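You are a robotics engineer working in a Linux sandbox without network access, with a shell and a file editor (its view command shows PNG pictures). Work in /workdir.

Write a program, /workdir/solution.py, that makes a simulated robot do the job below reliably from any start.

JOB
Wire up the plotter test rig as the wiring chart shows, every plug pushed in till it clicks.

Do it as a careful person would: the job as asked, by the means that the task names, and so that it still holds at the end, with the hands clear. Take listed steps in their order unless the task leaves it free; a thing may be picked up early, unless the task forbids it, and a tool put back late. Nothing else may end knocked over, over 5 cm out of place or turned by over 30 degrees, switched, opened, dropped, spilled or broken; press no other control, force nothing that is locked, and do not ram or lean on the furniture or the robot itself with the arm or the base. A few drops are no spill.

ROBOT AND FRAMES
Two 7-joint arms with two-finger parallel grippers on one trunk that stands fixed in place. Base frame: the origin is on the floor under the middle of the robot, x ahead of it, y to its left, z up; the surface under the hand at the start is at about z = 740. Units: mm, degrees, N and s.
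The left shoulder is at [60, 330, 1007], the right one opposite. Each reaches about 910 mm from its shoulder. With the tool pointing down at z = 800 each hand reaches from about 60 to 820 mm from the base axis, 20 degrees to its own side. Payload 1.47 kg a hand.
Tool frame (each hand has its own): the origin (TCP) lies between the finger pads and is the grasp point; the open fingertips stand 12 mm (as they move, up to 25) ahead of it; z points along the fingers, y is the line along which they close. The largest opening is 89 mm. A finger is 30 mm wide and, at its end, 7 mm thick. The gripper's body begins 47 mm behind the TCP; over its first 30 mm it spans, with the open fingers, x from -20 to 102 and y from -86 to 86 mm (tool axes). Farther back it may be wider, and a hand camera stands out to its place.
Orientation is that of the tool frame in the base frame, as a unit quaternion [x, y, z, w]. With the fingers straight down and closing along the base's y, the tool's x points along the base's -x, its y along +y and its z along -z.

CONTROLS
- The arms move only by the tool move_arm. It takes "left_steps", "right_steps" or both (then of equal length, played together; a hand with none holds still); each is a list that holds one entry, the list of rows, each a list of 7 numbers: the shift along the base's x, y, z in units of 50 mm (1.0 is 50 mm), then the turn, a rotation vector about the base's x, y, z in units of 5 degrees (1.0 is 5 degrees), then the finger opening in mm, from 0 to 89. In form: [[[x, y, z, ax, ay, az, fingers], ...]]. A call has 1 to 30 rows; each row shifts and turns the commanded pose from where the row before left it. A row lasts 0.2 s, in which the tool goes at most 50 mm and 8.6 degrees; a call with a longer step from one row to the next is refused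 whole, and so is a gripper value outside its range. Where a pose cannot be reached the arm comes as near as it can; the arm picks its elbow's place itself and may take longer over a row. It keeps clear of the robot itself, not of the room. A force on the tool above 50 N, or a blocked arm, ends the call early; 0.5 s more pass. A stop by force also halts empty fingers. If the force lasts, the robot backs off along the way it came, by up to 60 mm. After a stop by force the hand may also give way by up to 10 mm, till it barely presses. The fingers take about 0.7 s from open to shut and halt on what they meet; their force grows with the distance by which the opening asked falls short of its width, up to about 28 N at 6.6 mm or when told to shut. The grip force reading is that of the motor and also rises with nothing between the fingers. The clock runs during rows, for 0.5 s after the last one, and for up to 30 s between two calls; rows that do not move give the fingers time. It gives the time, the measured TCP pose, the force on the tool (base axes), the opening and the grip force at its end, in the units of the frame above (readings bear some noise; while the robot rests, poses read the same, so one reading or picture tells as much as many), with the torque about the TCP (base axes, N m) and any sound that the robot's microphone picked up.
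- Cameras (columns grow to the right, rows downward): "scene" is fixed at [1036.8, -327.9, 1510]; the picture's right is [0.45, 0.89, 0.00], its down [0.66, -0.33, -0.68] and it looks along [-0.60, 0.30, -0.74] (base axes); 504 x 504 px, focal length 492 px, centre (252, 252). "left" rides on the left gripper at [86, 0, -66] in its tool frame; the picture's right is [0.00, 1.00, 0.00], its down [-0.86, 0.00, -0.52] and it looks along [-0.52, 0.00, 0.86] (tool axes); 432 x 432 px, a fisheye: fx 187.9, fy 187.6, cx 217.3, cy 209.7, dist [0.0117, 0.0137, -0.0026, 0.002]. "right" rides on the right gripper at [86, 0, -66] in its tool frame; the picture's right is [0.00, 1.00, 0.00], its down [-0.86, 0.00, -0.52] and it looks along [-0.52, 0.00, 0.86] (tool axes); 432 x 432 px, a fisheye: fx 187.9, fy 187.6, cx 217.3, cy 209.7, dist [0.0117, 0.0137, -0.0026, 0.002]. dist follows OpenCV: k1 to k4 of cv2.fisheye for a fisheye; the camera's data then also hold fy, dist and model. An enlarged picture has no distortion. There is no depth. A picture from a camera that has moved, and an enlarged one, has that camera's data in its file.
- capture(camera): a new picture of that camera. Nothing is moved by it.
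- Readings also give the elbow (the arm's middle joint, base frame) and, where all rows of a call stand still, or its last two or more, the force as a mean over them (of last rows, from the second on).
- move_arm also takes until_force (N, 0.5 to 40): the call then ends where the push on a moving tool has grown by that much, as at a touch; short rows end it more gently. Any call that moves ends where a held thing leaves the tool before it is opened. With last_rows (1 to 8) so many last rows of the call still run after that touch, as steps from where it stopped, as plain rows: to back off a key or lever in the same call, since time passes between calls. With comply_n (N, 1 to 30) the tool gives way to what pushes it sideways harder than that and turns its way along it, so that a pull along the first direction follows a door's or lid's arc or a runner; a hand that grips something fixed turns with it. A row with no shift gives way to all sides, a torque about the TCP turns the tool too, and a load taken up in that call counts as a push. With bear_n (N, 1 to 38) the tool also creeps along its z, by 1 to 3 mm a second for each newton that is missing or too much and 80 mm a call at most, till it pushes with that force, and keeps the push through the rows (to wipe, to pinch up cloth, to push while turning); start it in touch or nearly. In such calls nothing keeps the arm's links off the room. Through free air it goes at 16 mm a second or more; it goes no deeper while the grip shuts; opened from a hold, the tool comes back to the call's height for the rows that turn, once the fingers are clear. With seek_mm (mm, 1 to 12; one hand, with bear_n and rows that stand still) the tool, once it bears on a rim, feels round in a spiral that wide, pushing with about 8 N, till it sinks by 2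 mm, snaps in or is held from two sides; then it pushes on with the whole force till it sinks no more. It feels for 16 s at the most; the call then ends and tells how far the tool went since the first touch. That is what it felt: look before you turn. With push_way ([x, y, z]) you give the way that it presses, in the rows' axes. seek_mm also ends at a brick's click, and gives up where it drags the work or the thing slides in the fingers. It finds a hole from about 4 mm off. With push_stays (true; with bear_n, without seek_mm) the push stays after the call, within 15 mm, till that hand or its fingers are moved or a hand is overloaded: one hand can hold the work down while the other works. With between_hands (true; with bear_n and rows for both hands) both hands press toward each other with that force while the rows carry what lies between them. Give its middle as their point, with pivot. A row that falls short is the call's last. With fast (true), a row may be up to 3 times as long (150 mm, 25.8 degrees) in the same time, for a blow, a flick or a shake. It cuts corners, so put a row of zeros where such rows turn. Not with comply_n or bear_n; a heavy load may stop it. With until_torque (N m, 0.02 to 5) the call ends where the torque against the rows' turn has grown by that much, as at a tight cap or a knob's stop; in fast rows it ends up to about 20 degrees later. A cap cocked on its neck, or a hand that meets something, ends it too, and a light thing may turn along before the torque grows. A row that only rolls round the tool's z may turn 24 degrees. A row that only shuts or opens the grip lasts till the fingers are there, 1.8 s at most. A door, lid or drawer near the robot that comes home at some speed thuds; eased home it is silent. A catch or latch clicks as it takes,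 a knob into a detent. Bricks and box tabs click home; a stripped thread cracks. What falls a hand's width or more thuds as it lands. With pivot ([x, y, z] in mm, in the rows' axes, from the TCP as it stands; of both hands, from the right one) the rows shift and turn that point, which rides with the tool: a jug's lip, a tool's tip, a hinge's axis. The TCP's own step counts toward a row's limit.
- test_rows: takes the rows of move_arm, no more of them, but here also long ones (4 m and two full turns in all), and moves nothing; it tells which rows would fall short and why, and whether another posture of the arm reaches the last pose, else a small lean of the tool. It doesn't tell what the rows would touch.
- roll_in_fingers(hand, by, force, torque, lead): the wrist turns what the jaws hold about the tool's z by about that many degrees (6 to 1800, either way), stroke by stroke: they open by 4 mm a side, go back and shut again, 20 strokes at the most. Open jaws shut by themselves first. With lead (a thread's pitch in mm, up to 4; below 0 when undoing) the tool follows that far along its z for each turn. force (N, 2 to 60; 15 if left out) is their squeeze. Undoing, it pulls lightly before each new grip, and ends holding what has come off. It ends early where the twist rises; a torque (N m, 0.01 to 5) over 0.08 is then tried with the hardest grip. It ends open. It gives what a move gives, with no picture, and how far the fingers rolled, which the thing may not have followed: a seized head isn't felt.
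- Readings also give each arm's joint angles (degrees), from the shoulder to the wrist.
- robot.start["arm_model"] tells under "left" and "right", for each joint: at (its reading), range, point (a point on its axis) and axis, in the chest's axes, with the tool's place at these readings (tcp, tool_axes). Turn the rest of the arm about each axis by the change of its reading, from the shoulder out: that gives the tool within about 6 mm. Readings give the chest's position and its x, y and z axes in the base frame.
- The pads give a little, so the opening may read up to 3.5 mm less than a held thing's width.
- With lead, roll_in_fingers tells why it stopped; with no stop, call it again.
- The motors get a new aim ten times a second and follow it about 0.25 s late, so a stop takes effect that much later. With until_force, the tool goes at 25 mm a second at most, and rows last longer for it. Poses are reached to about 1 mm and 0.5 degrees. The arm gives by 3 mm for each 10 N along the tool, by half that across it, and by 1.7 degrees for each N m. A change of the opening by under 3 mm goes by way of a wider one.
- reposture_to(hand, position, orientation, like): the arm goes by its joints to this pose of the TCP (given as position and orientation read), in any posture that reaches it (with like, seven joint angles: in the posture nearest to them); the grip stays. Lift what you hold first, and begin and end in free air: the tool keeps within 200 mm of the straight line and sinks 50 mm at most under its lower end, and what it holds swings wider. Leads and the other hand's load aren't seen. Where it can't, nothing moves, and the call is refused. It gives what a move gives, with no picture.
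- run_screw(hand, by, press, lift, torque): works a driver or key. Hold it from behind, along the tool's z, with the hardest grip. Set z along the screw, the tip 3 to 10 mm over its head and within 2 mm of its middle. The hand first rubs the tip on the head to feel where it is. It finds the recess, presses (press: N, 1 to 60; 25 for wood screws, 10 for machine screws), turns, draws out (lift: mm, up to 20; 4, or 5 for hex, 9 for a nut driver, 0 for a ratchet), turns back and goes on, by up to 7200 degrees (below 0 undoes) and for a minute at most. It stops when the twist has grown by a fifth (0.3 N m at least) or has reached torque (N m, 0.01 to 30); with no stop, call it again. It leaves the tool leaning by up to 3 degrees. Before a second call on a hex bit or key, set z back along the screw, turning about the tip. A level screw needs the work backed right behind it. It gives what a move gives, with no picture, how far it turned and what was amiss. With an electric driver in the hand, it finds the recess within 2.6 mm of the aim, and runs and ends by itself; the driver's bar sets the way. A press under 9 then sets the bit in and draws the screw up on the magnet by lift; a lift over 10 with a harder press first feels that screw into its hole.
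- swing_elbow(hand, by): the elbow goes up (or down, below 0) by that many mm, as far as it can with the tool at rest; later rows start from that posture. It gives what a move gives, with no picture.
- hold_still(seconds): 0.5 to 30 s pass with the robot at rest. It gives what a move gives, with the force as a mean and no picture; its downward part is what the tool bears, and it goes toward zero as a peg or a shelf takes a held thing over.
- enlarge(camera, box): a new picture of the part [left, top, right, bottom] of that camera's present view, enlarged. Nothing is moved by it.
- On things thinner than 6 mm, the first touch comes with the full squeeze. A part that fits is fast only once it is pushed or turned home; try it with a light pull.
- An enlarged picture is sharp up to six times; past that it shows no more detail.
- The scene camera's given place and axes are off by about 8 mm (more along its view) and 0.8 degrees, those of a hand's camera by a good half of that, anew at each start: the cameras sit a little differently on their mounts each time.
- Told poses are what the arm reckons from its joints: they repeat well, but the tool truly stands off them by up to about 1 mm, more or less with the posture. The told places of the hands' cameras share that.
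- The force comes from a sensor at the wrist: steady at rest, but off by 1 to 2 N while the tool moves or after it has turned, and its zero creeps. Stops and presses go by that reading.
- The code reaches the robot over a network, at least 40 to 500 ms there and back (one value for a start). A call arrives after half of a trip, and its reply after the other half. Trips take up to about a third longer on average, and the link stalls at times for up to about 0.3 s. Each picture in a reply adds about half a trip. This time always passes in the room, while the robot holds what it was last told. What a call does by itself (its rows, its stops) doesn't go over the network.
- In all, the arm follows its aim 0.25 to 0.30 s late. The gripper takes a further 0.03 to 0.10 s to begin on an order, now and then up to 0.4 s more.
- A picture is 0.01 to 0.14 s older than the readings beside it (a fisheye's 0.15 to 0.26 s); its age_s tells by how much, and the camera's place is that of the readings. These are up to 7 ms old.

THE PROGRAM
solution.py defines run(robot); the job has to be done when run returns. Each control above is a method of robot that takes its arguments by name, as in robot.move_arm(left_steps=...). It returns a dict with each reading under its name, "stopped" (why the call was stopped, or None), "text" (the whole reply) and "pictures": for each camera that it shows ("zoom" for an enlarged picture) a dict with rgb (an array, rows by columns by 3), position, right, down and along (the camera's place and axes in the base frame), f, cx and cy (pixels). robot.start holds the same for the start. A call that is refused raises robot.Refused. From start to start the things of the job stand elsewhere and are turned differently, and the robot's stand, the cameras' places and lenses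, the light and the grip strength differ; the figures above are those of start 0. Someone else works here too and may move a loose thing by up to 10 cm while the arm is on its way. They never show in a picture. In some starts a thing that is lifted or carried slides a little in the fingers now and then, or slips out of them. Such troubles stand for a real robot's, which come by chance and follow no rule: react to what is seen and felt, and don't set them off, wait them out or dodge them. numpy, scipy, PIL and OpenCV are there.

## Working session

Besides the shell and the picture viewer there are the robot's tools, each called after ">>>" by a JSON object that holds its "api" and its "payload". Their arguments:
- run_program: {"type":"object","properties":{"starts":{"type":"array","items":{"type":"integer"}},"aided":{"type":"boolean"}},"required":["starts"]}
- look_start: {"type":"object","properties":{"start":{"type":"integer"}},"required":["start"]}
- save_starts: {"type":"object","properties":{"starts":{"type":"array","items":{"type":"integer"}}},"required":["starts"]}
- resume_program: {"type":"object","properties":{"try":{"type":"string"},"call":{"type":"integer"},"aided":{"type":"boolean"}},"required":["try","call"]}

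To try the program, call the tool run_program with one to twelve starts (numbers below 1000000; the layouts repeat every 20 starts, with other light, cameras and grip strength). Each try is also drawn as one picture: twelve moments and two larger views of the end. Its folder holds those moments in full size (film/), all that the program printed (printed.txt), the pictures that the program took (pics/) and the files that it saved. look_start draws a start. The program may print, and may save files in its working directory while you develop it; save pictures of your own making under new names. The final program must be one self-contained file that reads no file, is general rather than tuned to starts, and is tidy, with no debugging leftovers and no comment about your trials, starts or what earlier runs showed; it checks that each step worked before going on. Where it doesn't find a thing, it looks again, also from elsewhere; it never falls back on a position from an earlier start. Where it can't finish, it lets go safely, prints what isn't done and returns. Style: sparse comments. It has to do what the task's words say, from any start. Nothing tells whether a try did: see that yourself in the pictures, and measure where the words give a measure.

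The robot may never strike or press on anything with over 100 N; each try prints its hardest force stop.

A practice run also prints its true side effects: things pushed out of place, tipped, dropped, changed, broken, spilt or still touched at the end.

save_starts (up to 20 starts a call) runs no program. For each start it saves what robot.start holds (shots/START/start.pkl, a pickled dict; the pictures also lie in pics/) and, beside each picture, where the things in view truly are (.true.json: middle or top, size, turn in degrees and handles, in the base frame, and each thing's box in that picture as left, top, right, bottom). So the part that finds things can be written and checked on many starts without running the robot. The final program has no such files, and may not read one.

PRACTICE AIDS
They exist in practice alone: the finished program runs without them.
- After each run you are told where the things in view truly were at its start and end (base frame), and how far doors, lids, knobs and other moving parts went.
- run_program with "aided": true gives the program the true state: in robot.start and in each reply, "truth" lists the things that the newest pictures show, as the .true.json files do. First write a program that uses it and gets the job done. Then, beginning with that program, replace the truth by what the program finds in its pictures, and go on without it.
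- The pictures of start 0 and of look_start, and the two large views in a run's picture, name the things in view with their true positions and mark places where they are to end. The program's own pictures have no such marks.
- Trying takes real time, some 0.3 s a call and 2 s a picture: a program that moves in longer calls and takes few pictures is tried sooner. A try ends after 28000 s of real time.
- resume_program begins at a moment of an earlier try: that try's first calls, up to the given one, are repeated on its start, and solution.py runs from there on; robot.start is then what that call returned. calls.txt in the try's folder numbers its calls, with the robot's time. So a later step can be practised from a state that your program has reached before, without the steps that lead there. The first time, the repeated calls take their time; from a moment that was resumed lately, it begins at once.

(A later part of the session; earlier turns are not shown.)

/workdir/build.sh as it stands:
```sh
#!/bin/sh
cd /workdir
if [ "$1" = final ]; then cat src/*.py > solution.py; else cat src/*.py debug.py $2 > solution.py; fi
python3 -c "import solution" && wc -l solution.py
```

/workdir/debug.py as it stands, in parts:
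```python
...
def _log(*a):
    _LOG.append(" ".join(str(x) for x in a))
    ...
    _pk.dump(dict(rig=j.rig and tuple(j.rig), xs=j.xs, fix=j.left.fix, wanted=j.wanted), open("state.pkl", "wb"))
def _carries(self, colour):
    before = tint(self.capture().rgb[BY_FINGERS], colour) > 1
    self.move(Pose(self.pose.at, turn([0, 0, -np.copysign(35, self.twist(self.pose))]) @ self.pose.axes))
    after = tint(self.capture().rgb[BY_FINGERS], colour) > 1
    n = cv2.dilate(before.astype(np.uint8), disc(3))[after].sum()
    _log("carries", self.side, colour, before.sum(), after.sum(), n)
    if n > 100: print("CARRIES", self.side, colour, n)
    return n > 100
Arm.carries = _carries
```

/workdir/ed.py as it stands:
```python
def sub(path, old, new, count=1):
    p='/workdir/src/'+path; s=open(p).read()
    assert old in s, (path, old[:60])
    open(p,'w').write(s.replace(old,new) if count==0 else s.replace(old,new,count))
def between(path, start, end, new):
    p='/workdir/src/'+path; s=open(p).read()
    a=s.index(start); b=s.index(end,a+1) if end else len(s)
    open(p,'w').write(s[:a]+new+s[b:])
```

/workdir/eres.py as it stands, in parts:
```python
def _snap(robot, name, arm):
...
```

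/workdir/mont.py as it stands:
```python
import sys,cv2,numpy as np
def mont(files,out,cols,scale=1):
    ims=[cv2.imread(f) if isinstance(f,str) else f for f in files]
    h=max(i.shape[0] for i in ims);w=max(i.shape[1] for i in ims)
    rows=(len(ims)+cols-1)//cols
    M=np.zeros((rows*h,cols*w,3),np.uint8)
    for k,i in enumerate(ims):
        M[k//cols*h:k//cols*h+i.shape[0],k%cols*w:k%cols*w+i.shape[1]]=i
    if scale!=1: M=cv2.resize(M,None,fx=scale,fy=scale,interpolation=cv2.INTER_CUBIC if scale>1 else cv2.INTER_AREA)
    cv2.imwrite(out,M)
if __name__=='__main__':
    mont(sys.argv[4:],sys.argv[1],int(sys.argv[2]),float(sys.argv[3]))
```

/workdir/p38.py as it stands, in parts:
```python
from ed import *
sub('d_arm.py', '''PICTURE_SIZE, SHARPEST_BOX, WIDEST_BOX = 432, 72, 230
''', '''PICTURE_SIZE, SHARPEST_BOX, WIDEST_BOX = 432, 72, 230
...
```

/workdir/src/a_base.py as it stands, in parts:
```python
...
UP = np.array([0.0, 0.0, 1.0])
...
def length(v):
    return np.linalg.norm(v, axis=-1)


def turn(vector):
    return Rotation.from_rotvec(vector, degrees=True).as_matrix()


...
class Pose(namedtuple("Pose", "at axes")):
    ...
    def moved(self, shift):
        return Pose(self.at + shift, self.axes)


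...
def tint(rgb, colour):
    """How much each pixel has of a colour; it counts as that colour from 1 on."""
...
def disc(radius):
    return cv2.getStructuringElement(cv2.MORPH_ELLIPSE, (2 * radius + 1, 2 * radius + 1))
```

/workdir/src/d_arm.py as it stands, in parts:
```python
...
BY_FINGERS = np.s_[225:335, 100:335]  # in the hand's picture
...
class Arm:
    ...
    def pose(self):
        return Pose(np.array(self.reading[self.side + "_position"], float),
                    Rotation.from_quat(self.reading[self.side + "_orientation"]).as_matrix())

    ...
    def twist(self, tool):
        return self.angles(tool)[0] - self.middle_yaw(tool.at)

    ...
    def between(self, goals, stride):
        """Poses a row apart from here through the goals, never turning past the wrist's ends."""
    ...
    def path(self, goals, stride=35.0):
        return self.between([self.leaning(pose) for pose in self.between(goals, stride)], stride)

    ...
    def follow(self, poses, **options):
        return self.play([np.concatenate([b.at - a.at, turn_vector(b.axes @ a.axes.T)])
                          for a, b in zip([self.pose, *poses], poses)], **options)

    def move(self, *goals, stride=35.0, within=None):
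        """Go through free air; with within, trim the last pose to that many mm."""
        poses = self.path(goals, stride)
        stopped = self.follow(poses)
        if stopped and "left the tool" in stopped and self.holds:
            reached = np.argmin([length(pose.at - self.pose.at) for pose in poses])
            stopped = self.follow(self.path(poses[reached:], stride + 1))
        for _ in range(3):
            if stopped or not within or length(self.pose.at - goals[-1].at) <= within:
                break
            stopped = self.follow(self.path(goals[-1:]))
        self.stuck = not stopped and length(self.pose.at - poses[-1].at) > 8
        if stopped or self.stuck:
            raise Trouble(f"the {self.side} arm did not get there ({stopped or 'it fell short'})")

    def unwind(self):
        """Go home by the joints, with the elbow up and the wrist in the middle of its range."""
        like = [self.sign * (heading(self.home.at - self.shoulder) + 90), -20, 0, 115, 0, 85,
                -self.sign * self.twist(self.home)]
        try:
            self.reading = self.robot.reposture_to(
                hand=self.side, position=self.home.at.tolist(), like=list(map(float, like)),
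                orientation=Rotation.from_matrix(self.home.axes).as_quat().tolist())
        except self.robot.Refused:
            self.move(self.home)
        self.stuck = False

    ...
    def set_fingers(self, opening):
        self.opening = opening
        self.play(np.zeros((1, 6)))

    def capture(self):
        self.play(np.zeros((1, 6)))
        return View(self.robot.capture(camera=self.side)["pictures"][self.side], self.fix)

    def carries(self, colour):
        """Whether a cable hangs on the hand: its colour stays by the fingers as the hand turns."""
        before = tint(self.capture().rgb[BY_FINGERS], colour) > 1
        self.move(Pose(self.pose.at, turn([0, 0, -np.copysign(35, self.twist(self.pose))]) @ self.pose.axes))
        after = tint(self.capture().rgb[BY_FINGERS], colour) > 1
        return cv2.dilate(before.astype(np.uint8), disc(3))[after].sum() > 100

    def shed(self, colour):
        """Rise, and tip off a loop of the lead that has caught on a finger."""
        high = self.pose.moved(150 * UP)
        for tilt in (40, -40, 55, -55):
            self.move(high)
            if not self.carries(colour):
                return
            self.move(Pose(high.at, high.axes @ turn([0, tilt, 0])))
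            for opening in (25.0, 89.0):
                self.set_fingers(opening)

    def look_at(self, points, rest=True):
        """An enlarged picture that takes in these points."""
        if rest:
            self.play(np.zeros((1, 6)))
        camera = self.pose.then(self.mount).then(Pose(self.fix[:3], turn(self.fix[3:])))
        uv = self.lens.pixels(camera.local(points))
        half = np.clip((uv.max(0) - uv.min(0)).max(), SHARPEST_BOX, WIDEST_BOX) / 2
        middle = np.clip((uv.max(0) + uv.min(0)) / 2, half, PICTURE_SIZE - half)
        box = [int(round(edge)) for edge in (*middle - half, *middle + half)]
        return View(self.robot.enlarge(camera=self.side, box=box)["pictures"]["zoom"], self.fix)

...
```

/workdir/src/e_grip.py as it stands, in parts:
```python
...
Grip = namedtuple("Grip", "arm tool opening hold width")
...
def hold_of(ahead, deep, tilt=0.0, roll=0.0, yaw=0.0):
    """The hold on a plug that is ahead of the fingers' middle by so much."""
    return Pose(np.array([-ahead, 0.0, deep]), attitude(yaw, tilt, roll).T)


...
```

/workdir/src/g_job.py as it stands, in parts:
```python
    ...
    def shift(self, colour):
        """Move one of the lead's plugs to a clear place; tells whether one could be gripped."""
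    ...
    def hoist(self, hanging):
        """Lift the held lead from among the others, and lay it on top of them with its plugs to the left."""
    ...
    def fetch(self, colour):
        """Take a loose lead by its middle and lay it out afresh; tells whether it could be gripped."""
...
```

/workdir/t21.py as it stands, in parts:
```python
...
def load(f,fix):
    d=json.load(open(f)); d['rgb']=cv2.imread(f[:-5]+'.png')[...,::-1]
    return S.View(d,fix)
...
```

```bash
cd /workdir && cat > p40.py <<'EOF'
from ed import *
between('d_arm.py', '    def carries(self, colour):', '    def look_at(self, points, rest=True):', '''    def carries(self, colour):
        """Whether a cable hangs on the hand: its colour stays by the fingers as the hand turns."""
        start, stays = self.pose, True
        turned = turn([0, 0, -np.copysign(35, self.twist(start))]) @ start.axes
        for axes in (start.axes, turned, turned @ turn([0, 12, 0])):
            self.move(Pose(start.at, axes))
            seen = tint(self.capture().rgb[BY_FINGERS], colour) > 1
            stays &= cv2.dilate(seen.astype(np.uint8), disc(2)) > 0
            if stays.sum() < 200:
                return False
        return True

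    def shed(self, colour):
        """Rise, and tip off a loop of the lead that has caught on a finger."""
        high = self.pose.moved(150 * UP)
        for tilt in (40, -40, 55):
            self.move(high)
            if not self.carries(colour):
                return
            self.move(Pose(high.at, high.axes @ turn([0, tilt, 0])))
            for opening in (25.0, 89.0):
                self.set_fingers(opening)

''')
sub('d_arm.py', '''        self.stuck = not stopped and length(self.pose.at - poses[-1].at) > 8
        if stopped or self.stuck:
''', '''        if stopped or length(self.pose.at - poses[-1].at) > 8:
            self.stuck |= not stopped
''')
sub('d_arm.py', '''        """Go home by the joints, with the elbow up and the wrist in the middle of its range."""
''', '''        """Rise and go home by the joints, with the elbow up and the wrist in the middle of its range."""
        if self.pose.at[2] < 960:
            self.follow(self.path([self.pose.moved((970 - self.pose.at[2]) * UP)]))
''')
EOF
python3 p40.py && python3 - <<'EOF'
s=open('/workdir/debug.py').read()
s=s[:s.index('def _carries')]+'''def _carries(self, colour):
    start, stays, n = self.pose, True, []
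    turned = turn([0, 0, -np.copysign(35, self.twist(start))]) @ start.axes
    for axes in (start.axes, turned, turned @ turn([0, 12, 0])):
        self.move(Pose(start.at, axes))
        seen = tint(self.capture().rgb[BY_FINGERS], colour) > 1
        stays &= cv2.dilate(seen.astype(np.uint8), disc(2)) > 0
        n.append(int(stays.sum()))
        if stays.sum() < 200: break
    _log("carries", self.side, colour, n)
    if n[-1] >= 200: print("CARRIES", self.side, colour, n)
    return n[-1] >= 200
Arm.carries = _carries
'''
open('/workdir/debug.py','w').write(s)
EOF
cat > body1.py <<'EOF'
    arm = job.right
    job.held = "yellow", Grip(arm, None, 32, hold_of(0, 22.4, 0, 0, 180), 4.5)
    real = arm.shed
    def shed(colour):
        for k, up in enumerate((15, 30)):
            base = arm.pose
            arm.move(base.moved(up * UP))
            base = arm.pose
            arm.carries(colour)
            _snap(robot, f"s{k}", arm)
            arm.move(base)
        arm.move(arm.pose.moved(-45 * UP))
        real(colour)
        _snap(robot, "s2", arm)
    arm.shed = shed
    job.hoist(242.91)
EOF
python3 mkres2.py 041_start229 '{1,2,3,4,6,7}' body1.py && ./build.sh dev eres.py; python3 -c "
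import pickle,glob
z=[(pickle.load(open(f,'rb'))) for f in glob.glob('shots/*/start.pkl')]
print(min(s['left_position'][2] for s in z),min(s['right_position'][2] for s in z))"
```

```text
1642 solution.py
1012.2 965.7
```

>>> {"api": "resume_program", "payload": {"try": "041_start229", "call": 790, "aided": true}}

```text
start 229: the program ran to its end; ended at 1306 s after 51 calls; force stops 0; side effects: none; picture: runs/046_start229/film.png
truly, at the start (base frame, mm): yellow lead middle [752.0, 11.0, 744.0]; yellow plug middle [654.0, 95.0, 746.0], turned 35.0 degrees; yellow plug middle [708.0, 133.0, 746.0], turned 35.0 degrees; blue lead middle [407.0, -89.0, 742.0]; blue plug middle [376.0, 37.0, 746.0], turned -1.0 degrees; blue plug middle [442.0, 36.0, 746.0], turned -1.0 degrees; red lead middle [773.0, -35.0, 744.0]; red plug middle [799.0, 93.0, 747.0], turned -26.0 degrees; red plug middle [858.0, 62.0, 746.0], turned -27.0 degrees; green lead middle [532.0, -19.0, 743.0]; green plug middle [539.0, 110.0, 746.0], turned -18.0 degrees; green plug middle [602.0, 90.0, 746.0], turned -18.0 degrees; wiring chart middle [593.0, 393.0, 873.0], turned 1.0 degrees; hand granulator crank middle [750.0, 677.0, 988.0], turned to 0.0 degrees (shut 0.0, open 360.0)
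truly, at the end (base frame, mm): yellow lead middle [528.0, -41.0, 746.0]; yellow plug middle [408.0, -45.0, 746.0], turned 90.0 degrees; yellow plug middle [401.0, -71.0, 747.0], turned 106.0 degrees; blue lead middle [696.0, 139.0, 765.0]; blue plug middle [829.0, 201.0, 778.0], turned 177.0 degrees; blue plug middle [575.0, 201.0, 778.0], turned -179.0 degrees; red lead middle [489.0, 91.0, 758.0]; red plug middle [360.0, 201.0, 779.0], turned 0.0 degrees; red plug middle [615.0, 201.0, 778.0], turned 0.0 degrees; green lead middle [693.0, 77.0, 759.0]; green plug middle [655.0, 200.0, 778.0], turned -1.0 degrees; green plug middle [739.0, 201.0, 778.0], turned -2.0 degrees; wiring chart middle [593.0, 393.0, 873.0], turned 1.0 degrees
truly, parts that move: hand granulator crank turns from 0 (shut) to 360 (open) degrees: 0 at the start, 0 to 0 on the way, 0 at the end
CARRIES right yellow [4218, 1187, 608]
seated [1, 2, 3, 4, 6, 7] t 1232
```

```bash
cd /workdir && R=runs/046_start229; grep "^carries" $R/log.txt; python3 mont.py v/a.png 3 0.5 $R/s[0-2].png
```

```text
carries right yellow [4218, 1187, 608]
carries right yellow [1055, 0]
carries right yellow [785, 0]
```

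View /workdir/v/a.png

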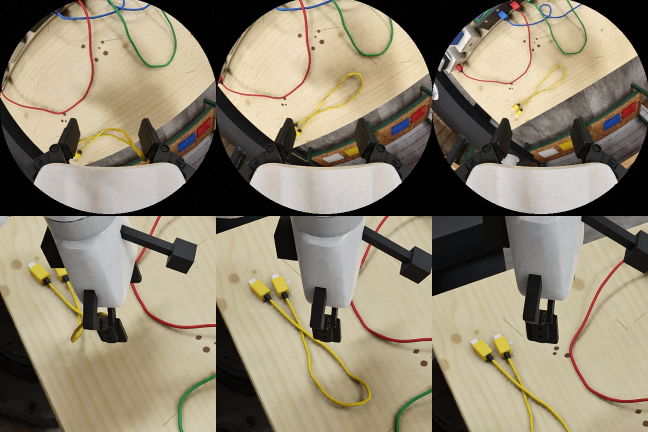

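```bash
cd /workdir && ./build.sh dev && cp -r src old/src_047
```

```text
1599 solution.py
```

>>> {"api": "run_program", "payload": {"starts": [220,221,222,223,225,226,227,228,257,309]}}

```text
start 220: the program ran to its end; ended at 773 s after 488 calls; force stops 0; side effects: none; picture: runs/047_start220/film.png
truly, at the start (base frame, mm): yellow lead middle [631.0, -58.0, 743.0]; yellow plug middle [556.0, 48.0, 746.0], turned 20.0 degrees; yellow plug middle [618.0, 71.0, 746.0], turned 20.0 degrees; blue lead middle [438.0, -178.0, 742.0]; blue plug middle [396.0, -56.0, 746.0], turned 5.0 degrees; blue plug middle [462.0, -51.0, 746.0], turned 5.0 degrees; red lead middle [753.0, -175.0, 743.0]; red plug middle [729.0, -47.0, 746.0], turned -4.0 degrees; red plug middle [795.0, -52.0, 746.0], turned -4.0 degrees; green lead middle [424.0, -61.0, 744.0]; green plug middle [431.0, 69.0, 746.0], turned -22.0 degrees; green plug middle [492.0, 44.0, 746.0], turned -22.0 degrees; wiring chart middle [547.0, 295.0, 873.0], turned 1.0 degrees
truly, at the end (base frame, mm): yellow lead middle [448.0, -21.0, 759.0]; yellow plug middle [400.0, 101.0, 778.0], turned 0.0 degrees; yellow plug middle [485.0, 101.0, 778.0], turned 0.0 degrees; blue lead middle [654.0, -9.0, 757.0]; blue plug middle [525.0, 101.0, 779.0], turned 1.0 degrees; blue plug middle [780.0, 101.0, 778.0], turned -1.0 degrees; red lead middle [431.0, -8.0, 760.0]; red plug middle [310.0, 101.0, 779.0], turned 1.0 degrees; red plug middle [565.0, 101.0, 778.0], turned -1.0 degrees; green lead middle [650.0, -21.0, 758.0]; green plug middle [605.0, 101.0, 779.0], turned -1.0 degrees; green plug middle [690.0, 101.0, 778.0], turned -1.0 degrees; wiring chart middle [547.0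, 295.0, 873.0], turned 1.0 degrees
truly, parts that move: hand granulator crank turns from 0 (shut) to 360 (open) degrees: 0 at the start, 0 to 0 on the way, 0 at the end
FORCE 284 right [-22.9, 0.4, -1.6]
Trying again: the right arm did not get there (it fell short).
Could not set it down: the right arm did not get there (it fell short).
seated [0, 1, 2, 3, 4, 5, 6, 7] t 773

start 221: the program ran to its end; ended at 694 s after 438 calls; force stops 0; side effects: none; picture: runs/047_start221/film.png
truly, at the start (base frame, mm): yellow lead middle [554.0, -69.0, 743.0]; yellow plug middle [552.0, 61.0, 746.0], turned -13.0 degrees; yellow plug middle [616.0, 46.0, 746.0], turned -13.0 degrees; blue lead middle [292.0, -105.0, 744.0]; blue plug middle [262.0, 21.0, 746.0], turned -1.0 degrees; blue plug middle [327.0, 20.0, 746.0], turned -2.0 degrees; red lead middle [748.0, -53.0, 743.0]; red plug middle [671.0, 51.0, 746.0], turned 22.0 degrees; red plug middle [732.0, 76.0, 746.0], turned 22.0 degrees; green lead middle [369.0, -87.0, 743.0]; green plug middle [393.0, 40.0, 746.0], turned -26.0 degrees; green plug middle [453.0, 12.0, 746.0], turned -26.0 degrees; wiring chart middle [475.0, 295.0, 873.0], turned -1.0 degrees; contour slice middle [987.0, -119.0, 745.0], turned 0.0 degrees
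truly, at the end (base frame, mm): yellow lead middle [448.0, -22.0, 759.0]; yellow plug middle [400.0, 101.0, 778.0], turned 0.0 degrees; yellow plug middle [485.0, 101.0, 778.0], turned 0.0 degrees; blue lead middle [651.0, -9.0, 757.0]; blue plug middle [525.0, 101.0, 778.0], turned 1.0 degrees; blue plug middle [779.0, 101.0, 778.0], turned -2.0 degrees; red lead middle [438.0, -9.0, 759.0]; red plug middle [310.0, 101.0, 779.0], turned 1.0 degrees; red plug middle [564.0, 101.0, 778.0], turned -2.0 degrees; green lead middle [647.0, -22.0, 759.0]; green plug middle [605.0, 101.0, 779.0], turned -1.0 degrees; green plug middle [690.0, 101.0, 778.0], turned 0.0 degrees; wiring chart middle [475.0, 295.0, 873.0], turned -1.0 degrees
truly, parts that move: hand granulator crank turns from 0 (shut) to 360 (open) degrees: 0 at the start, 0 to 0 on the way, 0 at the end
seated [0, 1, 2, 3, 4, 5, 6, 7] t 694

start 222: the program ran to its end; ended at 708 s after 431 calls; force stops 0; side effects: none; picture: runs/047_start222/film.png
truly, at the start (base frame, mm): yellow lead middle [548.0, -58.0, 743.0]; yellow plug middle [576.0, 69.0, 746.0], turned -26.0 degrees; yellow plug middle [634.0, 38.0, 746.0], turned -26.0 degrees; blue lead middle [357.0, -50.0, 743.0]; blue plug middle [334.0, 77.0, 746.0], turned -4.0 degrees; blue plug middle [399.0, 72.0, 746.0], turned -4.0 degrees; red lead middle [708.0, -98.0, 743.0]; red plug middle [693.0, 31.0, 746.0], turned -8.0 degrees; red plug middle [759.0, 21.0, 746.0], turned -8.0 degrees; green lead middle [507.0, -61.0, 745.0]; green plug middle [458.0, 52.0, 746.0], turned 9.0 degrees; green plug middle [514.0, 72.0, 747.0], turned 9.0 degrees; wiring chart middle [506.0, 297.0, 873.0], turned 0.0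 degrees
truly, at the end (base frame, mm): yellow lead middle [448.0, -22.0, 759.0]; yellow plug middle [400.0, 101.0, 779.0], turned 0.0 degrees; yellow plug middle [485.0, 101.0, 778.0], turned 0.0 degrees; blue lead middle [650.0, -9.0, 757.0]; blue plug middle [525.0, 101.0, 779.0], turned 1.0 degrees; blue plug middle [779.0, 101.0, 778.0], turned -2.0 degrees; red lead middle [437.0, -9.0, 759.0]; red plug middle [310.0, 101.0, 779.0], turned 1.0 degrees; red plug middle [565.0, 101.0, 778.0], turned -1.0 degrees; green lead middle [641.0, -22.0, 761.0]; green plug middle [605.0, 101.0, 778.0], turned 0.0 degrees; green plug middle [690.0, 101.0, 778.0], turned -1.0 degrees; wiring chart middle [506.0, 297.0, 873.0], turned 0.0 degrees
seated [0, 1, 2, 3, 4, 5, 6, 7] t 707

start 223: the program ran to its end; ended at 627 s after 483 calls; force stops 0; side effects: none; picture: runs/047_start223/film.png
truly, at the start (base frame, mm): yellow lead middle [567.0, -76.0, 743.0]; yellow plug middle [547.0, 52.0, 746.0], turned -6.0 degrees; yellow plug middle [613.0, 45.0, 746.0], turned -6.0 degrees; blue lead middle [353.0, -108.0, 743.0]; blue plug middle [334.0, 20.0, 746.0], turned -6.0 degrees; blue plug middle [399.0, 13.0, 746.0], turned -6.0 degrees; red lead middle [730.0, -55.0, 743.0]; red plug middle [679.0, 64.0, 746.0], turned 9.0 degrees; red plug middle [744.0, 74.0, 746.0], turned 9.0 degrees; green lead middle [456.0, -48.0, 743.0]; green plug middle [404.0, 76.0, 746.0], turned -3.0 degrees; green plug middle [470.0, 72.0, 746.0], turned -3.0 degrees; wiring chart middle [528.0, 290.0, 873.0], turned -1.0 degrees; contour slice middle [987.0, -119.0, 745.0], turned 0.0 degrees
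truly, at the end (base frame, mm): yellow lead middle [448.0, -22.0, 760.0]; yellow plug middle [400.0, 101.0, 779.0], turned 0.0 degrees; yellow plug middle [485.0, 101.0, 778.0], turned 0.0 degrees; blue lead middle [652.0, -9.0, 757.0]; blue plug middle [525.0, 101.0, 778.0], turned 1.0 degrees; blue plug middle [780.0, 101.0, 778.0], turned -1.0 degrees; red lead middle [437.0, -10.0, 759.0]; red plug middle [311.0, 101.0, 779.0], turned 1.0 degrees; red plug middle [565.0, 101.0, 778.0], turned -1.0 degrees; green lead middle [666.0, -19.0, 760.0]; green plug middle [605.0, 101.0, 779.0], turned 0.0 degrees; green plug middle [690.0, 101.0, 779.0], turned -1.0 degrees; wiring chart middle [528.0, 290.0, 873.0], turned -1.0 degrees
truly, parts that move: hand granulator crank turns from 0 (shut) to 360 (open) degrees: 0 at the start, 0 to 0 on the way, 0 at the end
seated [0, 1, 2, 3, 4, 5, 6, 7] t 626

start 225: the program ran to its end; ended at 1120 s after 731 calls; force stops 0; side effects: none; picture: runs/047_start225/film.png
truly, at the start (base frame, mm): yellow lead middle [690.0, -86.0, 743.0]; yellow plug middle [665.0, 41.0, 746.0], turned -4.0 degrees; yellow plug middle [730.0, 37.0, 746.0], turned -4.0 degrees; blue lead middle [291.0, -48.0, 742.0]; blue plug middle [314.0, 80.0, 746.0], turned -25.0 degrees; blue plug middle [374.0, 52.0, 746.0], turned -25.0 degrees; red lead middle [832.0, -87.0, 743.0]; red plug middle [812.0, 41.0, 746.0], turned -6.0 degrees; red plug middle [877.0, 35.0, 746.0], turned -6.0 degrees; green lead middle [465.0, -109.0, 743.0]; green plug middle [485.0, 19.0, 746.0], turned -24.0 degrees; green plug middle [546.0, -7.0, 746.0], turned -24.0 degrees; wiring chart middle [636.0, 289.0, 873.0], turned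 1.0 degrees
truly, at the end (base frame, mm): yellow lead middle [517.0, -16.0, 760.0]; yellow plug middle [450.0, 101.0, 779.0], turned 0.0 degrees; yellow plug middle [535.0, 101.0, 778.0], turned 0.0 degrees; blue lead middle [701.0, -9.0, 758.0]; blue plug middle [576.0, 101.0, 778.0], turned 1.0 degrees; blue plug middle [829.0, 101.0, 778.0], turned -3.0 degrees; red lead middle [485.0, -10.0, 760.0]; red plug middle [361.0, 101.0, 778.0], turned 2.0 degrees; red plug middle [614.0, 101.0, 778.0], turned -3.0 degrees; green lead middle [702.0, -21.0, 759.0]; green plug middle [655.0, 101.0, 779.0], turned -1.0 degrees; green plug middle [740.0, 101.0, 778.0], turned -1.0 degrees
seated [0, 1, 2, 3, 4, 5, 6, 7] t 1120

start 226: the program ran to its end; ended at 650 s after 481 calls; force stops 0; side effects: none; picture: runs/047_start226/film.png
truly, at the start (base frame, mm): yellow lead middle [609.0, -113.0, 743.0]; yellow plug middle [605.0, 17.0, 746.0], turned -5.0 degrees; yellow plug middle [661.0, 2.0, 746.0], turned -9.0 degrees; blue lead middle [332.0, -105.0, 744.0]; blue plug middle [351.0, 25.0, 746.0], turned -19.0 degrees; blue plug middle [409.0, -5.0, 746.0], turned -22.0 degrees; red lead middle [723.0, -138.0, 743.0]; red plug middle [757.0, -15.0, 746.0], turned -25.0 degrees; red plug middle [814.0, -44.0, 746.0], turned -34.0 degrees; green lead middle [432.0, -98.0, 744.0]; green plug middle [459.0, 19.0, 746.0], turned -31.0 degrees; green plug middle [523.0, 6.0, 746.0], turned -26.0 degrees; wiring chart middle [559.0, 288.0, 873.0], turned 1.0 degrees
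truly, at the end (base frame, mm): yellow lead middle [498.0, -22.0, 759.0]; yellow plug middle [450.0, 101.0, 779.0], turned 0.0 degrees; yellow plug middle [535.0, 101.0, 778.0], turned 0.0 degrees; blue lead middle [702.0, -9.0, 757.0]; blue plug middle [576.0, 101.0, 778.0], turned 2.0 degrees; blue plug middle [829.0, 101.0, 778.0], turned -2.0 degrees; red lead middle [488.0, -9.0, 759.0]; red plug middle [360.0, 101.0, 778.0], turned 1.0 degrees; red plug middle [615.0, 101.0, 778.0], turned -1.0 degrees; green lead middle [696.0, -21.0, 758.0]; green plug middle [655.0, 101.0, 778.0], turned 0.0 degrees; green plug middle [740.0, 102.0, 778.0], turned 0.0 degrees; wiring chart middle [559.0, 288.0, 873.0], turned 1.0 degrees
seated [0, 1, 2, 3, 4, 5, 6, 7] t 650

start 227: the program ran to its end; ended at 776 s after 653 calls; force stops 0; side effects: none; picture: runs/047_start227/film.png
truly, at the start (base frame, mm): yellow lead middle [724.0, -92.0, 743.0]; yellow plug middle [643.0, 9.0, 746.0], turned 24.0 degrees; yellow plug middle [704.0, 36.0, 746.0], turned 24.0 degrees; blue lead middle [427.0, -97.0, 743.0]; blue plug middle [357.0, 12.0, 746.0], turned 18.0 degrees; blue plug middle [420.0, 32.0, 746.0], turned 18.0 degrees; red lead middle [826.0, -36.0, 743.0]; red plug middle [794.0, 89.0, 746.0], turned -1.0 degrees; red plug middle [860.0, 89.0, 746.0], turned -1.0 degrees; green lead middle [535.0, -149.0, 743.0]; green plug middle [507.0, -23.0, 746.0], turned -2.0 degrees; green plug middle [573.0, -25.0, 746.0], turned -2.0 degrees; wiring chart middle [611.0, 296.0, 873.0], turned 0.0 degrees
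truly, at the end (base frame, mm): yellow lead middle [498.0, -21.0, 759.0]; yellow plug middle [450.0, 101.0, 779.0], turned 0.0 degrees; yellow plug middle [535.0, 101.0, 778.0], turned 0.0 degrees; blue lead middle [702.0, -9.0, 757.0]; blue plug middle [576.0, 101.0, 778.0], turned 1.0 degrees; blue plug middle [829.0, 101.0, 778.0], turned -2.0 degrees; red lead middle [488.0, -9.0, 758.0]; red plug middle [360.0, 101.0, 779.0], turned 1.0 degrees; red plug middle [615.0, 101.0, 778.0], turned -1.0 degrees; green lead middle [696.0, -22.0, 758.0]; green plug middle [655.0, 100.0, 778.0], turned -1.0 degrees; green plug middle [740.0, 101.0, 778.0], turned -1.0 degrees; wiring chart middle [611.0, 296.0, 873.0], turned 0.0 degrees
Trying again: the plug has rolled in the fingers.
Trying again: the plug has rolled in the fingers.
Trying again: the fingers came down on something.
seated [0, 1, 2, 3, 4, 5, 6, 7] t 776

start 228: the program ran to its end; ended at 1091 s after 963 calls; force stops 0; side effects: none; picture: runs/047_start228/film.png
truly, at the start (base frame, mm): yellow lead middle [684.0, -98.0, 743.0]; yellow plug middle [656.0, 28.0, 746.0], turned -2.0 degrees; yellow plug middle [722.0, 26.0, 746.0], turned -2.0 degrees; blue lead middle [490.0, -223.0, 739.0]; blue plug middle [453.0, -100.0, 746.0], turned 2.0 degrees; blue plug middle [519.0, -97.0, 746.0], turned 2.0 degrees; red lead middle [771.0, -46.0, 743.0]; red plug middle [753.0, 88.0, 746.0], turned -20.0 degrees; red plug middle [815.0, 65.0, 746.0], turned -20.0 degrees; green lead middle [496.0, -37.0, 746.0]; green plug middle [500.0, 81.0, 746.0], turned -20.0 degrees; green plug middle [562.0, 58.0, 746.0], turned -20.0 degrees; wiring chart middle [613.0, 291.0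, 873.0], turned 0.0 degrees
truly, at the end (base frame, mm): yellow lead middle [499.0, -22.0, 759.0]; yellow plug middle [450.0, 101.0, 779.0], turned 0.0 degrees; yellow plug middle [535.0, 101.0, 779.0], turned 0.0 degrees; blue lead middle [710.0, -6.0, 755.0]; blue plug middle [575.0, 101.0, 778.0], turned 1.0 degrees; blue plug middle [829.0, 100.0, 778.0], turned -4.0 degrees; red lead middle [495.0, -8.0, 758.0]; red plug middle [360.0, 101.0, 778.0], turned 1.0 degrees; red plug middle [615.0, 101.0, 778.0], turned -1.0 degrees; green lead middle [699.0, -14.0, 763.0]; green plug middle [655.0, 101.0, 778.0], turned 0.0 degrees; green plug middle [740.0, 100.0, 778.0], turned 0.0 degrees; wiring chart middle [613.0, 291.0, 873.0], turned 0.0 degrees
CARRIES right blue [2569, 1151, 889]
Trying again: the blue plug was lying on its side.
Trying again: the fingers closed to 21 mm, not 16.
Trying again: the fingers closed to 20 mm, not 16.
Trying again: the green plug was lying on its side.
Trying again: the green plug was lying on its side.
Trying again: the green plug was lying on its side.
seated [0, 1, 2, 3, 4, 5, 6, 7] t 1092

start 257: the program ran to its end; ended at 668 s after 494 calls; force stops 0; side effects: none; picture: runs/047_start257/film.png
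truly, at the start (base frame, mm): yellow lead middle [491.0, -211.0, 743.0]; yellow plug middle [475.0, -82.0, 747.0], turned -8.0 degrees; yellow plug middle [540.0, -91.0, 746.0], turned -8.0 degrees; blue lead middle [369.0, -164.0, 744.0]; blue plug middle [329.0, -27.0, 746.0], turned 4.0 degrees; blue plug middle [388.0, -53.0, 747.0], turned 13.0 degrees; red lead middle [759.0, -130.0, 743.0]; red plug middle [707.0, -11.0, 746.0], turned 9.0 degrees; red plug middle [772.0, -1.0, 746.0], turned 9.0 degrees; green lead middle [468.0, -102.0, 743.0]; green plug middle [469.0, 25.0, 746.0], turned -15.0 degrees; green plug middle [534.0, 11.0, 746.0], turned -16.0 degrees; wiring chart middle [536.0, 235.0, 873.0], turned 0.0 degrees
truly, at the end (base frame, mm): yellow lead middle [442.0, -72.0, 763.0]; yellow plug middle [485.0, 50.0, 778.0], turned 180.0 degrees; yellow plug middle [400.0, 51.0, 779.0], turned 179.0 degrees; blue lead middle [652.0, -59.0, 757.0]; blue plug middle [525.0, 51.0, 778.0], turned 1.0 degrees; blue plug middle [779.0, 51.0, 778.0], turned -2.0 degrees; red lead middle [437.0, -59.0, 759.0]; red plug middle [310.0, 51.0, 779.0], turned 1.0 degrees; red plug middle [565.0, 51.0, 778.0], turned -1.0 degrees; green lead middle [648.0, -72.0, 759.0]; green plug middle [605.0, 51.0, 778.0], turned 0.0 degrees; green plug middle [690.0, 51.0, 779.0], turned -2.0 degrees; wiring chart middle [536.0, 235.0, 873.0], turned 0.0 degrees
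truly, parts that move: hand granulator crank turns from 0 (shut) to 360 (open) degrees: 0 at the start, 0 to 0 on the way, 0 at the end
seated [0, 1, 2, 3, 4, 5, 6, 7] t 668

start 309: the program ran to its end; ended at 595 s after 462 calls; force stops 0; side effects: none; picture: runs/047_start309/film.png
truly, at the start (base frame, mm): yellow lead middle [752.0, 11.0, 744.0]; yellow plug middle [654.0, 95.0, 746.0], turned 35.0 degrees; yellow plug middle [708.0, 133.0, 746.0], turned 35.0 degrees; blue lead middle [407.0, -89.0, 742.0]; blue plug middle [376.0, 37.0, 746.0], turned -1.0 degrees; blue plug middle [442.0, 36.0, 746.0], turned -1.0 degrees; red lead middle [773.0, -35.0, 744.0]; red plug middle [799.0, 93.0, 747.0], turned -26.0 degrees; red plug middle [858.0, 62.0, 746.0], turned -27.0 degrees; green lead middle [532.0, -19.0, 743.0]; green plug middle [539.0, 110.0, 746.0], turned -18.0 degrees; green plug middle [602.0, 90.0, 746.0], turned -18.0 degrees; wiring chart middle [593.0, 393.0, 873.0], turned 1.0 degrees
truly, at the end (base frame, mm): yellow lead middle [498.0, 78.0, 759.0]; yellow plug middle [450.0, 201.0, 778.0], turned 0.0 degrees; yellow plug middle [535.0, 201.0, 778.0], turned 0.0 degrees; blue lead middle [702.0, 91.0, 757.0]; blue plug middle [575.0, 201.0, 778.0], turned 0.0 degrees; blue plug middle [830.0, 201.0, 778.0], turned -1.0 degrees; red lead middle [488.0, 91.0, 758.0]; red plug middle [360.0, 201.0, 779.0], turned 1.0 degrees; red plug middle [615.0, 201.0, 778.0], turned -1.0 degrees; green lead middle [690.0, 79.0, 757.0]; green plug middle [655.0, 201.0, 778.0], turned 0.0 degrees; green plug middle [740.0, 201.0, 778.0], turned 0.0 degrees
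seated [0, 1, 2, 3, 4, 5, 6, 7] t 595
```

```bash
cd /workdir; grep -n "#284" -B16 -A24 runs/047_start220/log.txt | grep -v "enlarge\|fits\|capture" | sed 's/^\([0-9]*\)[-:] */\1 /' | cut -c1-165
```

```text
449 >fetch [red]
450 >hover [red, G(right [ 705.2 -228.5  764.7] [ 7.8  0.  -0. ] o32 h[-0.   0.  22.4] sp63)]
451 #271 t417 l n16 [329.7, 440.3, 1130.7] F [-0.1, -0.3, -0.5] g 88.8     el [-59, 494, 1225]
452 #272 t422 r n16 [704.1, -227.9, 835.7] F [0.9, 0.0, 0.2] g 39.5     el [302, -324, 1181]
454 >close_on [red, G(right [ 705.2 -228.5  764.7] [ 7.8  0.  -0. ] o32 h[-0.   0.  22.4] sp63), 1]
455 #275 t425 r n3 [706.2, -228.4, 785.5] F [0.8, -0.2, 0.2] g 32.8     el [316, -326, 1160]
456 #276 t426 r n1 [705.1, -229.1, 784.1] F [0.6, -0.1, -0.2] g 32.8     el [315, -327, 1160]
457 #277 t427 r n1 [705.1, -227.6, 784.1] F [0.6, 0.2, -0.2] g 32.8     el [315, -326, 1160]
458 #278 t428 r n1 [705.3, -229.5, 785.6] F [0.7, -0.3, -0.1] g 32.8     el [314, -327, 1162]
459 #279 t430 r n5 [704.8, -228.0, 764.4] F [0.1, 0.4, 0.4] g 32.8 ['until_force']    el [319, -326, 1153]
460 #280 t432 r n1 [704.8, -228.0, 764.6] F [0.0, 0.3, 0.5] g 3.6     el [319, -326, 1153]
461 >hoist [273.31]
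462 #281 t439 r n30 [577.1, -129.4, 1095.1] F [0.0, 0.0, -0.5] g 3.1     el [196, -304, 1270]
463 #282 t444 r n17 [284.8, -115.2, 1094.4] F [0.3, 0.1, -0.9] g 3.1     el [-69, -345, 1275]
464 #283 t446 r n10 [285.1, -115.2, 1094.7] F [0.0, -0.2, -0.8] g 3.1     el [-69, -345, 1275]
465 #284 t453 r n27 [499.9, -115.4, 789.1] F [-22.9, 0.4, -1.6] g 3.6     el [213, -293, 1260]
466 !hoist the right arm did not get there (it fell short)
467 !fetch the right arm did not get there (it fell short)
468 !rearrange the right arm did not get there (it fell short)
469 !pick the right arm did not get there (it fell short)
470 !advance the right arm did not get there (it fell short)
471 >recover []
472 >lay_down []
473 #285 t454 r n3 [511.9, -113.8, 821.9] F [0.1, 0.2, -0.4] g 3.1     el [190, -296, 1272]
474 !lay_down the right arm did not get there (it fell short)
475 >lay_down []
476 #286 t456 r n1 [514.9, -111.5, 812.5] F [0.0, 0.4, -0.3] g 3.1     el [204, -294, 1265]
477 >set_down [P([ 515.1 -111.9  768.1] [127.1 127.5   0. ])]
478 #287 t457 r n3 [515.5, -111.8, 788.0] F [0.4, 0.5, 0.1] g 3.1     el [217, -291, 1257]
479 #288 t460 r n6 [515.8, -112.4, 765.9] F [-0.6, -0.3, 0.9] g 3.1 ['until_force'] stopped in row 6 (right hand): the force on the tool changed by as much as was as
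480 #289 t461 r n1 [514.7, -111.9, 767.1] F [-0.2, -0.3, 0.2] g 3.1     el [228, -288, 1249]
481 >let_go [right]
482 #291 t464 r n3 [514.5, -112.1, 812.8] F [-0.5, -0.1, -0.2] g 13.2     el [204, -294, 1265]
483 #293 t467 r n5 [514.4, -112.2, 962.3] F [-0.1, -0.4, -0.2] g 80.1     el [144, -303, 1291]
484 #294 t468 r n1 [514.8, -112.3, 962.0] F [-0.1, -0.1, -0.1] g 80.1     el [144, -303, 1291]
486 #297 t472 r n5 [514.5, -112.1, 961.9] F [-0.3, -0.2, -0.2] g 80.1     el [144, -302, 1291]
488 carries right red [467, 0]
489 #300 t478 r n14 [329.8, -540.5, 1079.6] F [-0.1, 0.0, -0.1] g 80.1     el [-23, -304, 1292]
```

```bash
cd /workdir && cat > st.sh <<'EOF'
#!/bin/sh
grep "^ *>fetch\|^ *>shift\b\|^ *>take \|^ *>hoist\|^  *!advance\|^ *>lay_down\|>plug_in\|>take_out\|>advance\|>unplug\|>hover\|thud\|^carries" runs/$1/log.txt | sed 's/^ *//; s/ F \[[^]]*\]//; s/ el \[[^]]*\]//; s/ o[0-9]* h\[[^]]*\]//; s/>take .*/take/; s/\.[0-9]\b//g; s/>hover \[[a-z]*, G//; s/>fetch.*/fetch/; s/>shift.*/shift/; s/>//; s/  */ /g; s/^advance/@/; s/ sp[-0-9]*)]/)/; s/carries [a-z]* [a-z]* /c/' | cut -c1-70 | tr '\n' ' ' | sed 's/@/\n/g' | cut -c1-220
echo
EOF
chmod +x st.sh; ./st.sh 047_start225; ./st.sh 047_start228
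```

```text
 [blue] take (left [368 44 766] [-24 0. -0. ]) plug_in [1] unplug [1, 7] plug_in [7] 
 [blue] take (left [481 11 766] [73 0. -0. ]) plug_in [1] 
 [green] fetch (right [ 427 -174 764] [48 0. -0. ]) hoist [248.16] c[2419, 419, 8] 
 [green] take (left [354 -73 766] [93 0. -0. ]) plug_in [3] unplug [3, 6] plug_in [6] 
 [green] take (left [ 421 -138 766] [107 0. -0. ]) plug_in [3] 
 [red] fetch (right [ 814. -168 768] [ 89 -20. -0. ]) hoist [242.45] c[524, 0] 
 [red] take (left [ 346 -125 768] [100 10. -0. ]) plug_in [2] 
 [red] take (left [ 357 -154 767] [100 5. -0. ]) plug_in [4] 
 [yellow] fetch (right [ 695 -169 764] [108 0. -0. ]) hoist [242.87] c[757, 0] 
 [yellow] fetch (left [ 544 -142 764] [-28 0. -0. ]) hoist [241.50] c[0] 
 [yellow] fetch (right [548 -68 768] [202 -20. -0. ]) hoist [245.75] c[706, 0] 
 [yellow] fetch (left [530 -37 768] [ 40 -20. -0. ]) hoist [243.47] c[0] 
 [yellow] take (left [379 -34 766] [80 0. -0. ]) plug_in [0] 
 [yellow] shift take_out [0] unplug [0, 0] lay_down [] 
 [yellow] fetch (left [ 450 -146 764] [-118 0. -0. ]) hoist [243.29] c[0] 
 [yellow] take (left [349 -39 766] [111 0. -0. ]) plug_in [0] 
 [yellow] take (left [ 448 -132 767] [145 5. -0. ]) plug_in [5] 


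 [blue] fetch (right [ 533 -232 764] [184 0. -0. ]) hoist [327.65] c[2569, 1151, 889] #83 t100 r n5 [564, -116, 963] g 88 thud  c[2620, 0] 
 [blue] take (left [413. -82 766] [69 0. -0. ]) plug_in [1] unplug [1, 7] plug_in [7] 
 [blue] take (left [594 37 767] [130 -5. -0. ]) !advance the blue plug was lying on its side lay_down [] 
 [blue] take (left [608 30 766] [64 0. -0. ]) !advance the fingers closed to 21 mm, not 16 
 [blue] shift take (left [598 33 766] [63 0. -0. ]) !advance the fingers closed to 20 mm, not 16 
 [blue] take_out [7] unplug [7, 7] lay_down [] 
 [blue] fetch (right [ 640. -218 764] [99 0. -0. ]) hoist [274.93] c[517, 0] 
 [blue] fetch (left [571 -39 764] [12 0. -0. ]) hoist [259.82] c[470, 0] 
 [blue] take (left [371 -84 766] [82 0. -0. ]) plug_in [1] unplug [1, 7] plug_in [7] 
 [blue] take (left [ 497 -107 770] [101 0. -0. ]) plug_in [1] 
 [green] fetch (left [ 529 -115. 764] [-99 0. -0. ]) hoist [279.60] c[1971, 2] 
 [green] take (left [ 465 -129 766] [35 0. -0. ]) !advance the green plug was lying on its side lay_down [] 
 [green] take (left [ 410 -108 766] [21 0. -0. ]) !advance the green plug was lying on its side lay_down [] 
 [green] take (left [ 432 -115 766] [13 0. -0. ]) !advance the green plug was lying on its side lay_down [] 
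 [green] fetch (left [ 435 -227 764] [-16 0. -0. ]) hoist [326.90] c[2186, 94] 
 [green] take (left [551. -35 766] [38. 0. -0.]) plug_in [3] unplug [3, 6] plug_in [6] 
 [green] take (left [465 -79 766] [103 0. -0. ]) plug_in [3] 
 [red] fetch (right [ 757 -128 766] [ 71 -10. -0. ]) hoist [253.71] c[471, 0] 
 [red] fetch (left [ 553 -125 764] [10 0. -0. ]) hoist [248.68] c[320, 16] 
 [red] take (left [356 -61 766] [77 0. -0. ]) plug_in [2] 
 [red] take (left [ 363 -120 767] [79 5. -0. ]) plug_in [4] 
 [yellow] fetch (right [ 665 -184 764] [72 0. -0. ]) hoist [240.93] c[772, 0] 
 [yellow] take (left [339 -95 766] [99 0. -0. ]) plug_in [0] 
 [yellow] take (left [ 358 -162 767] [91 5. -0. ]) plug_in [5] 
```

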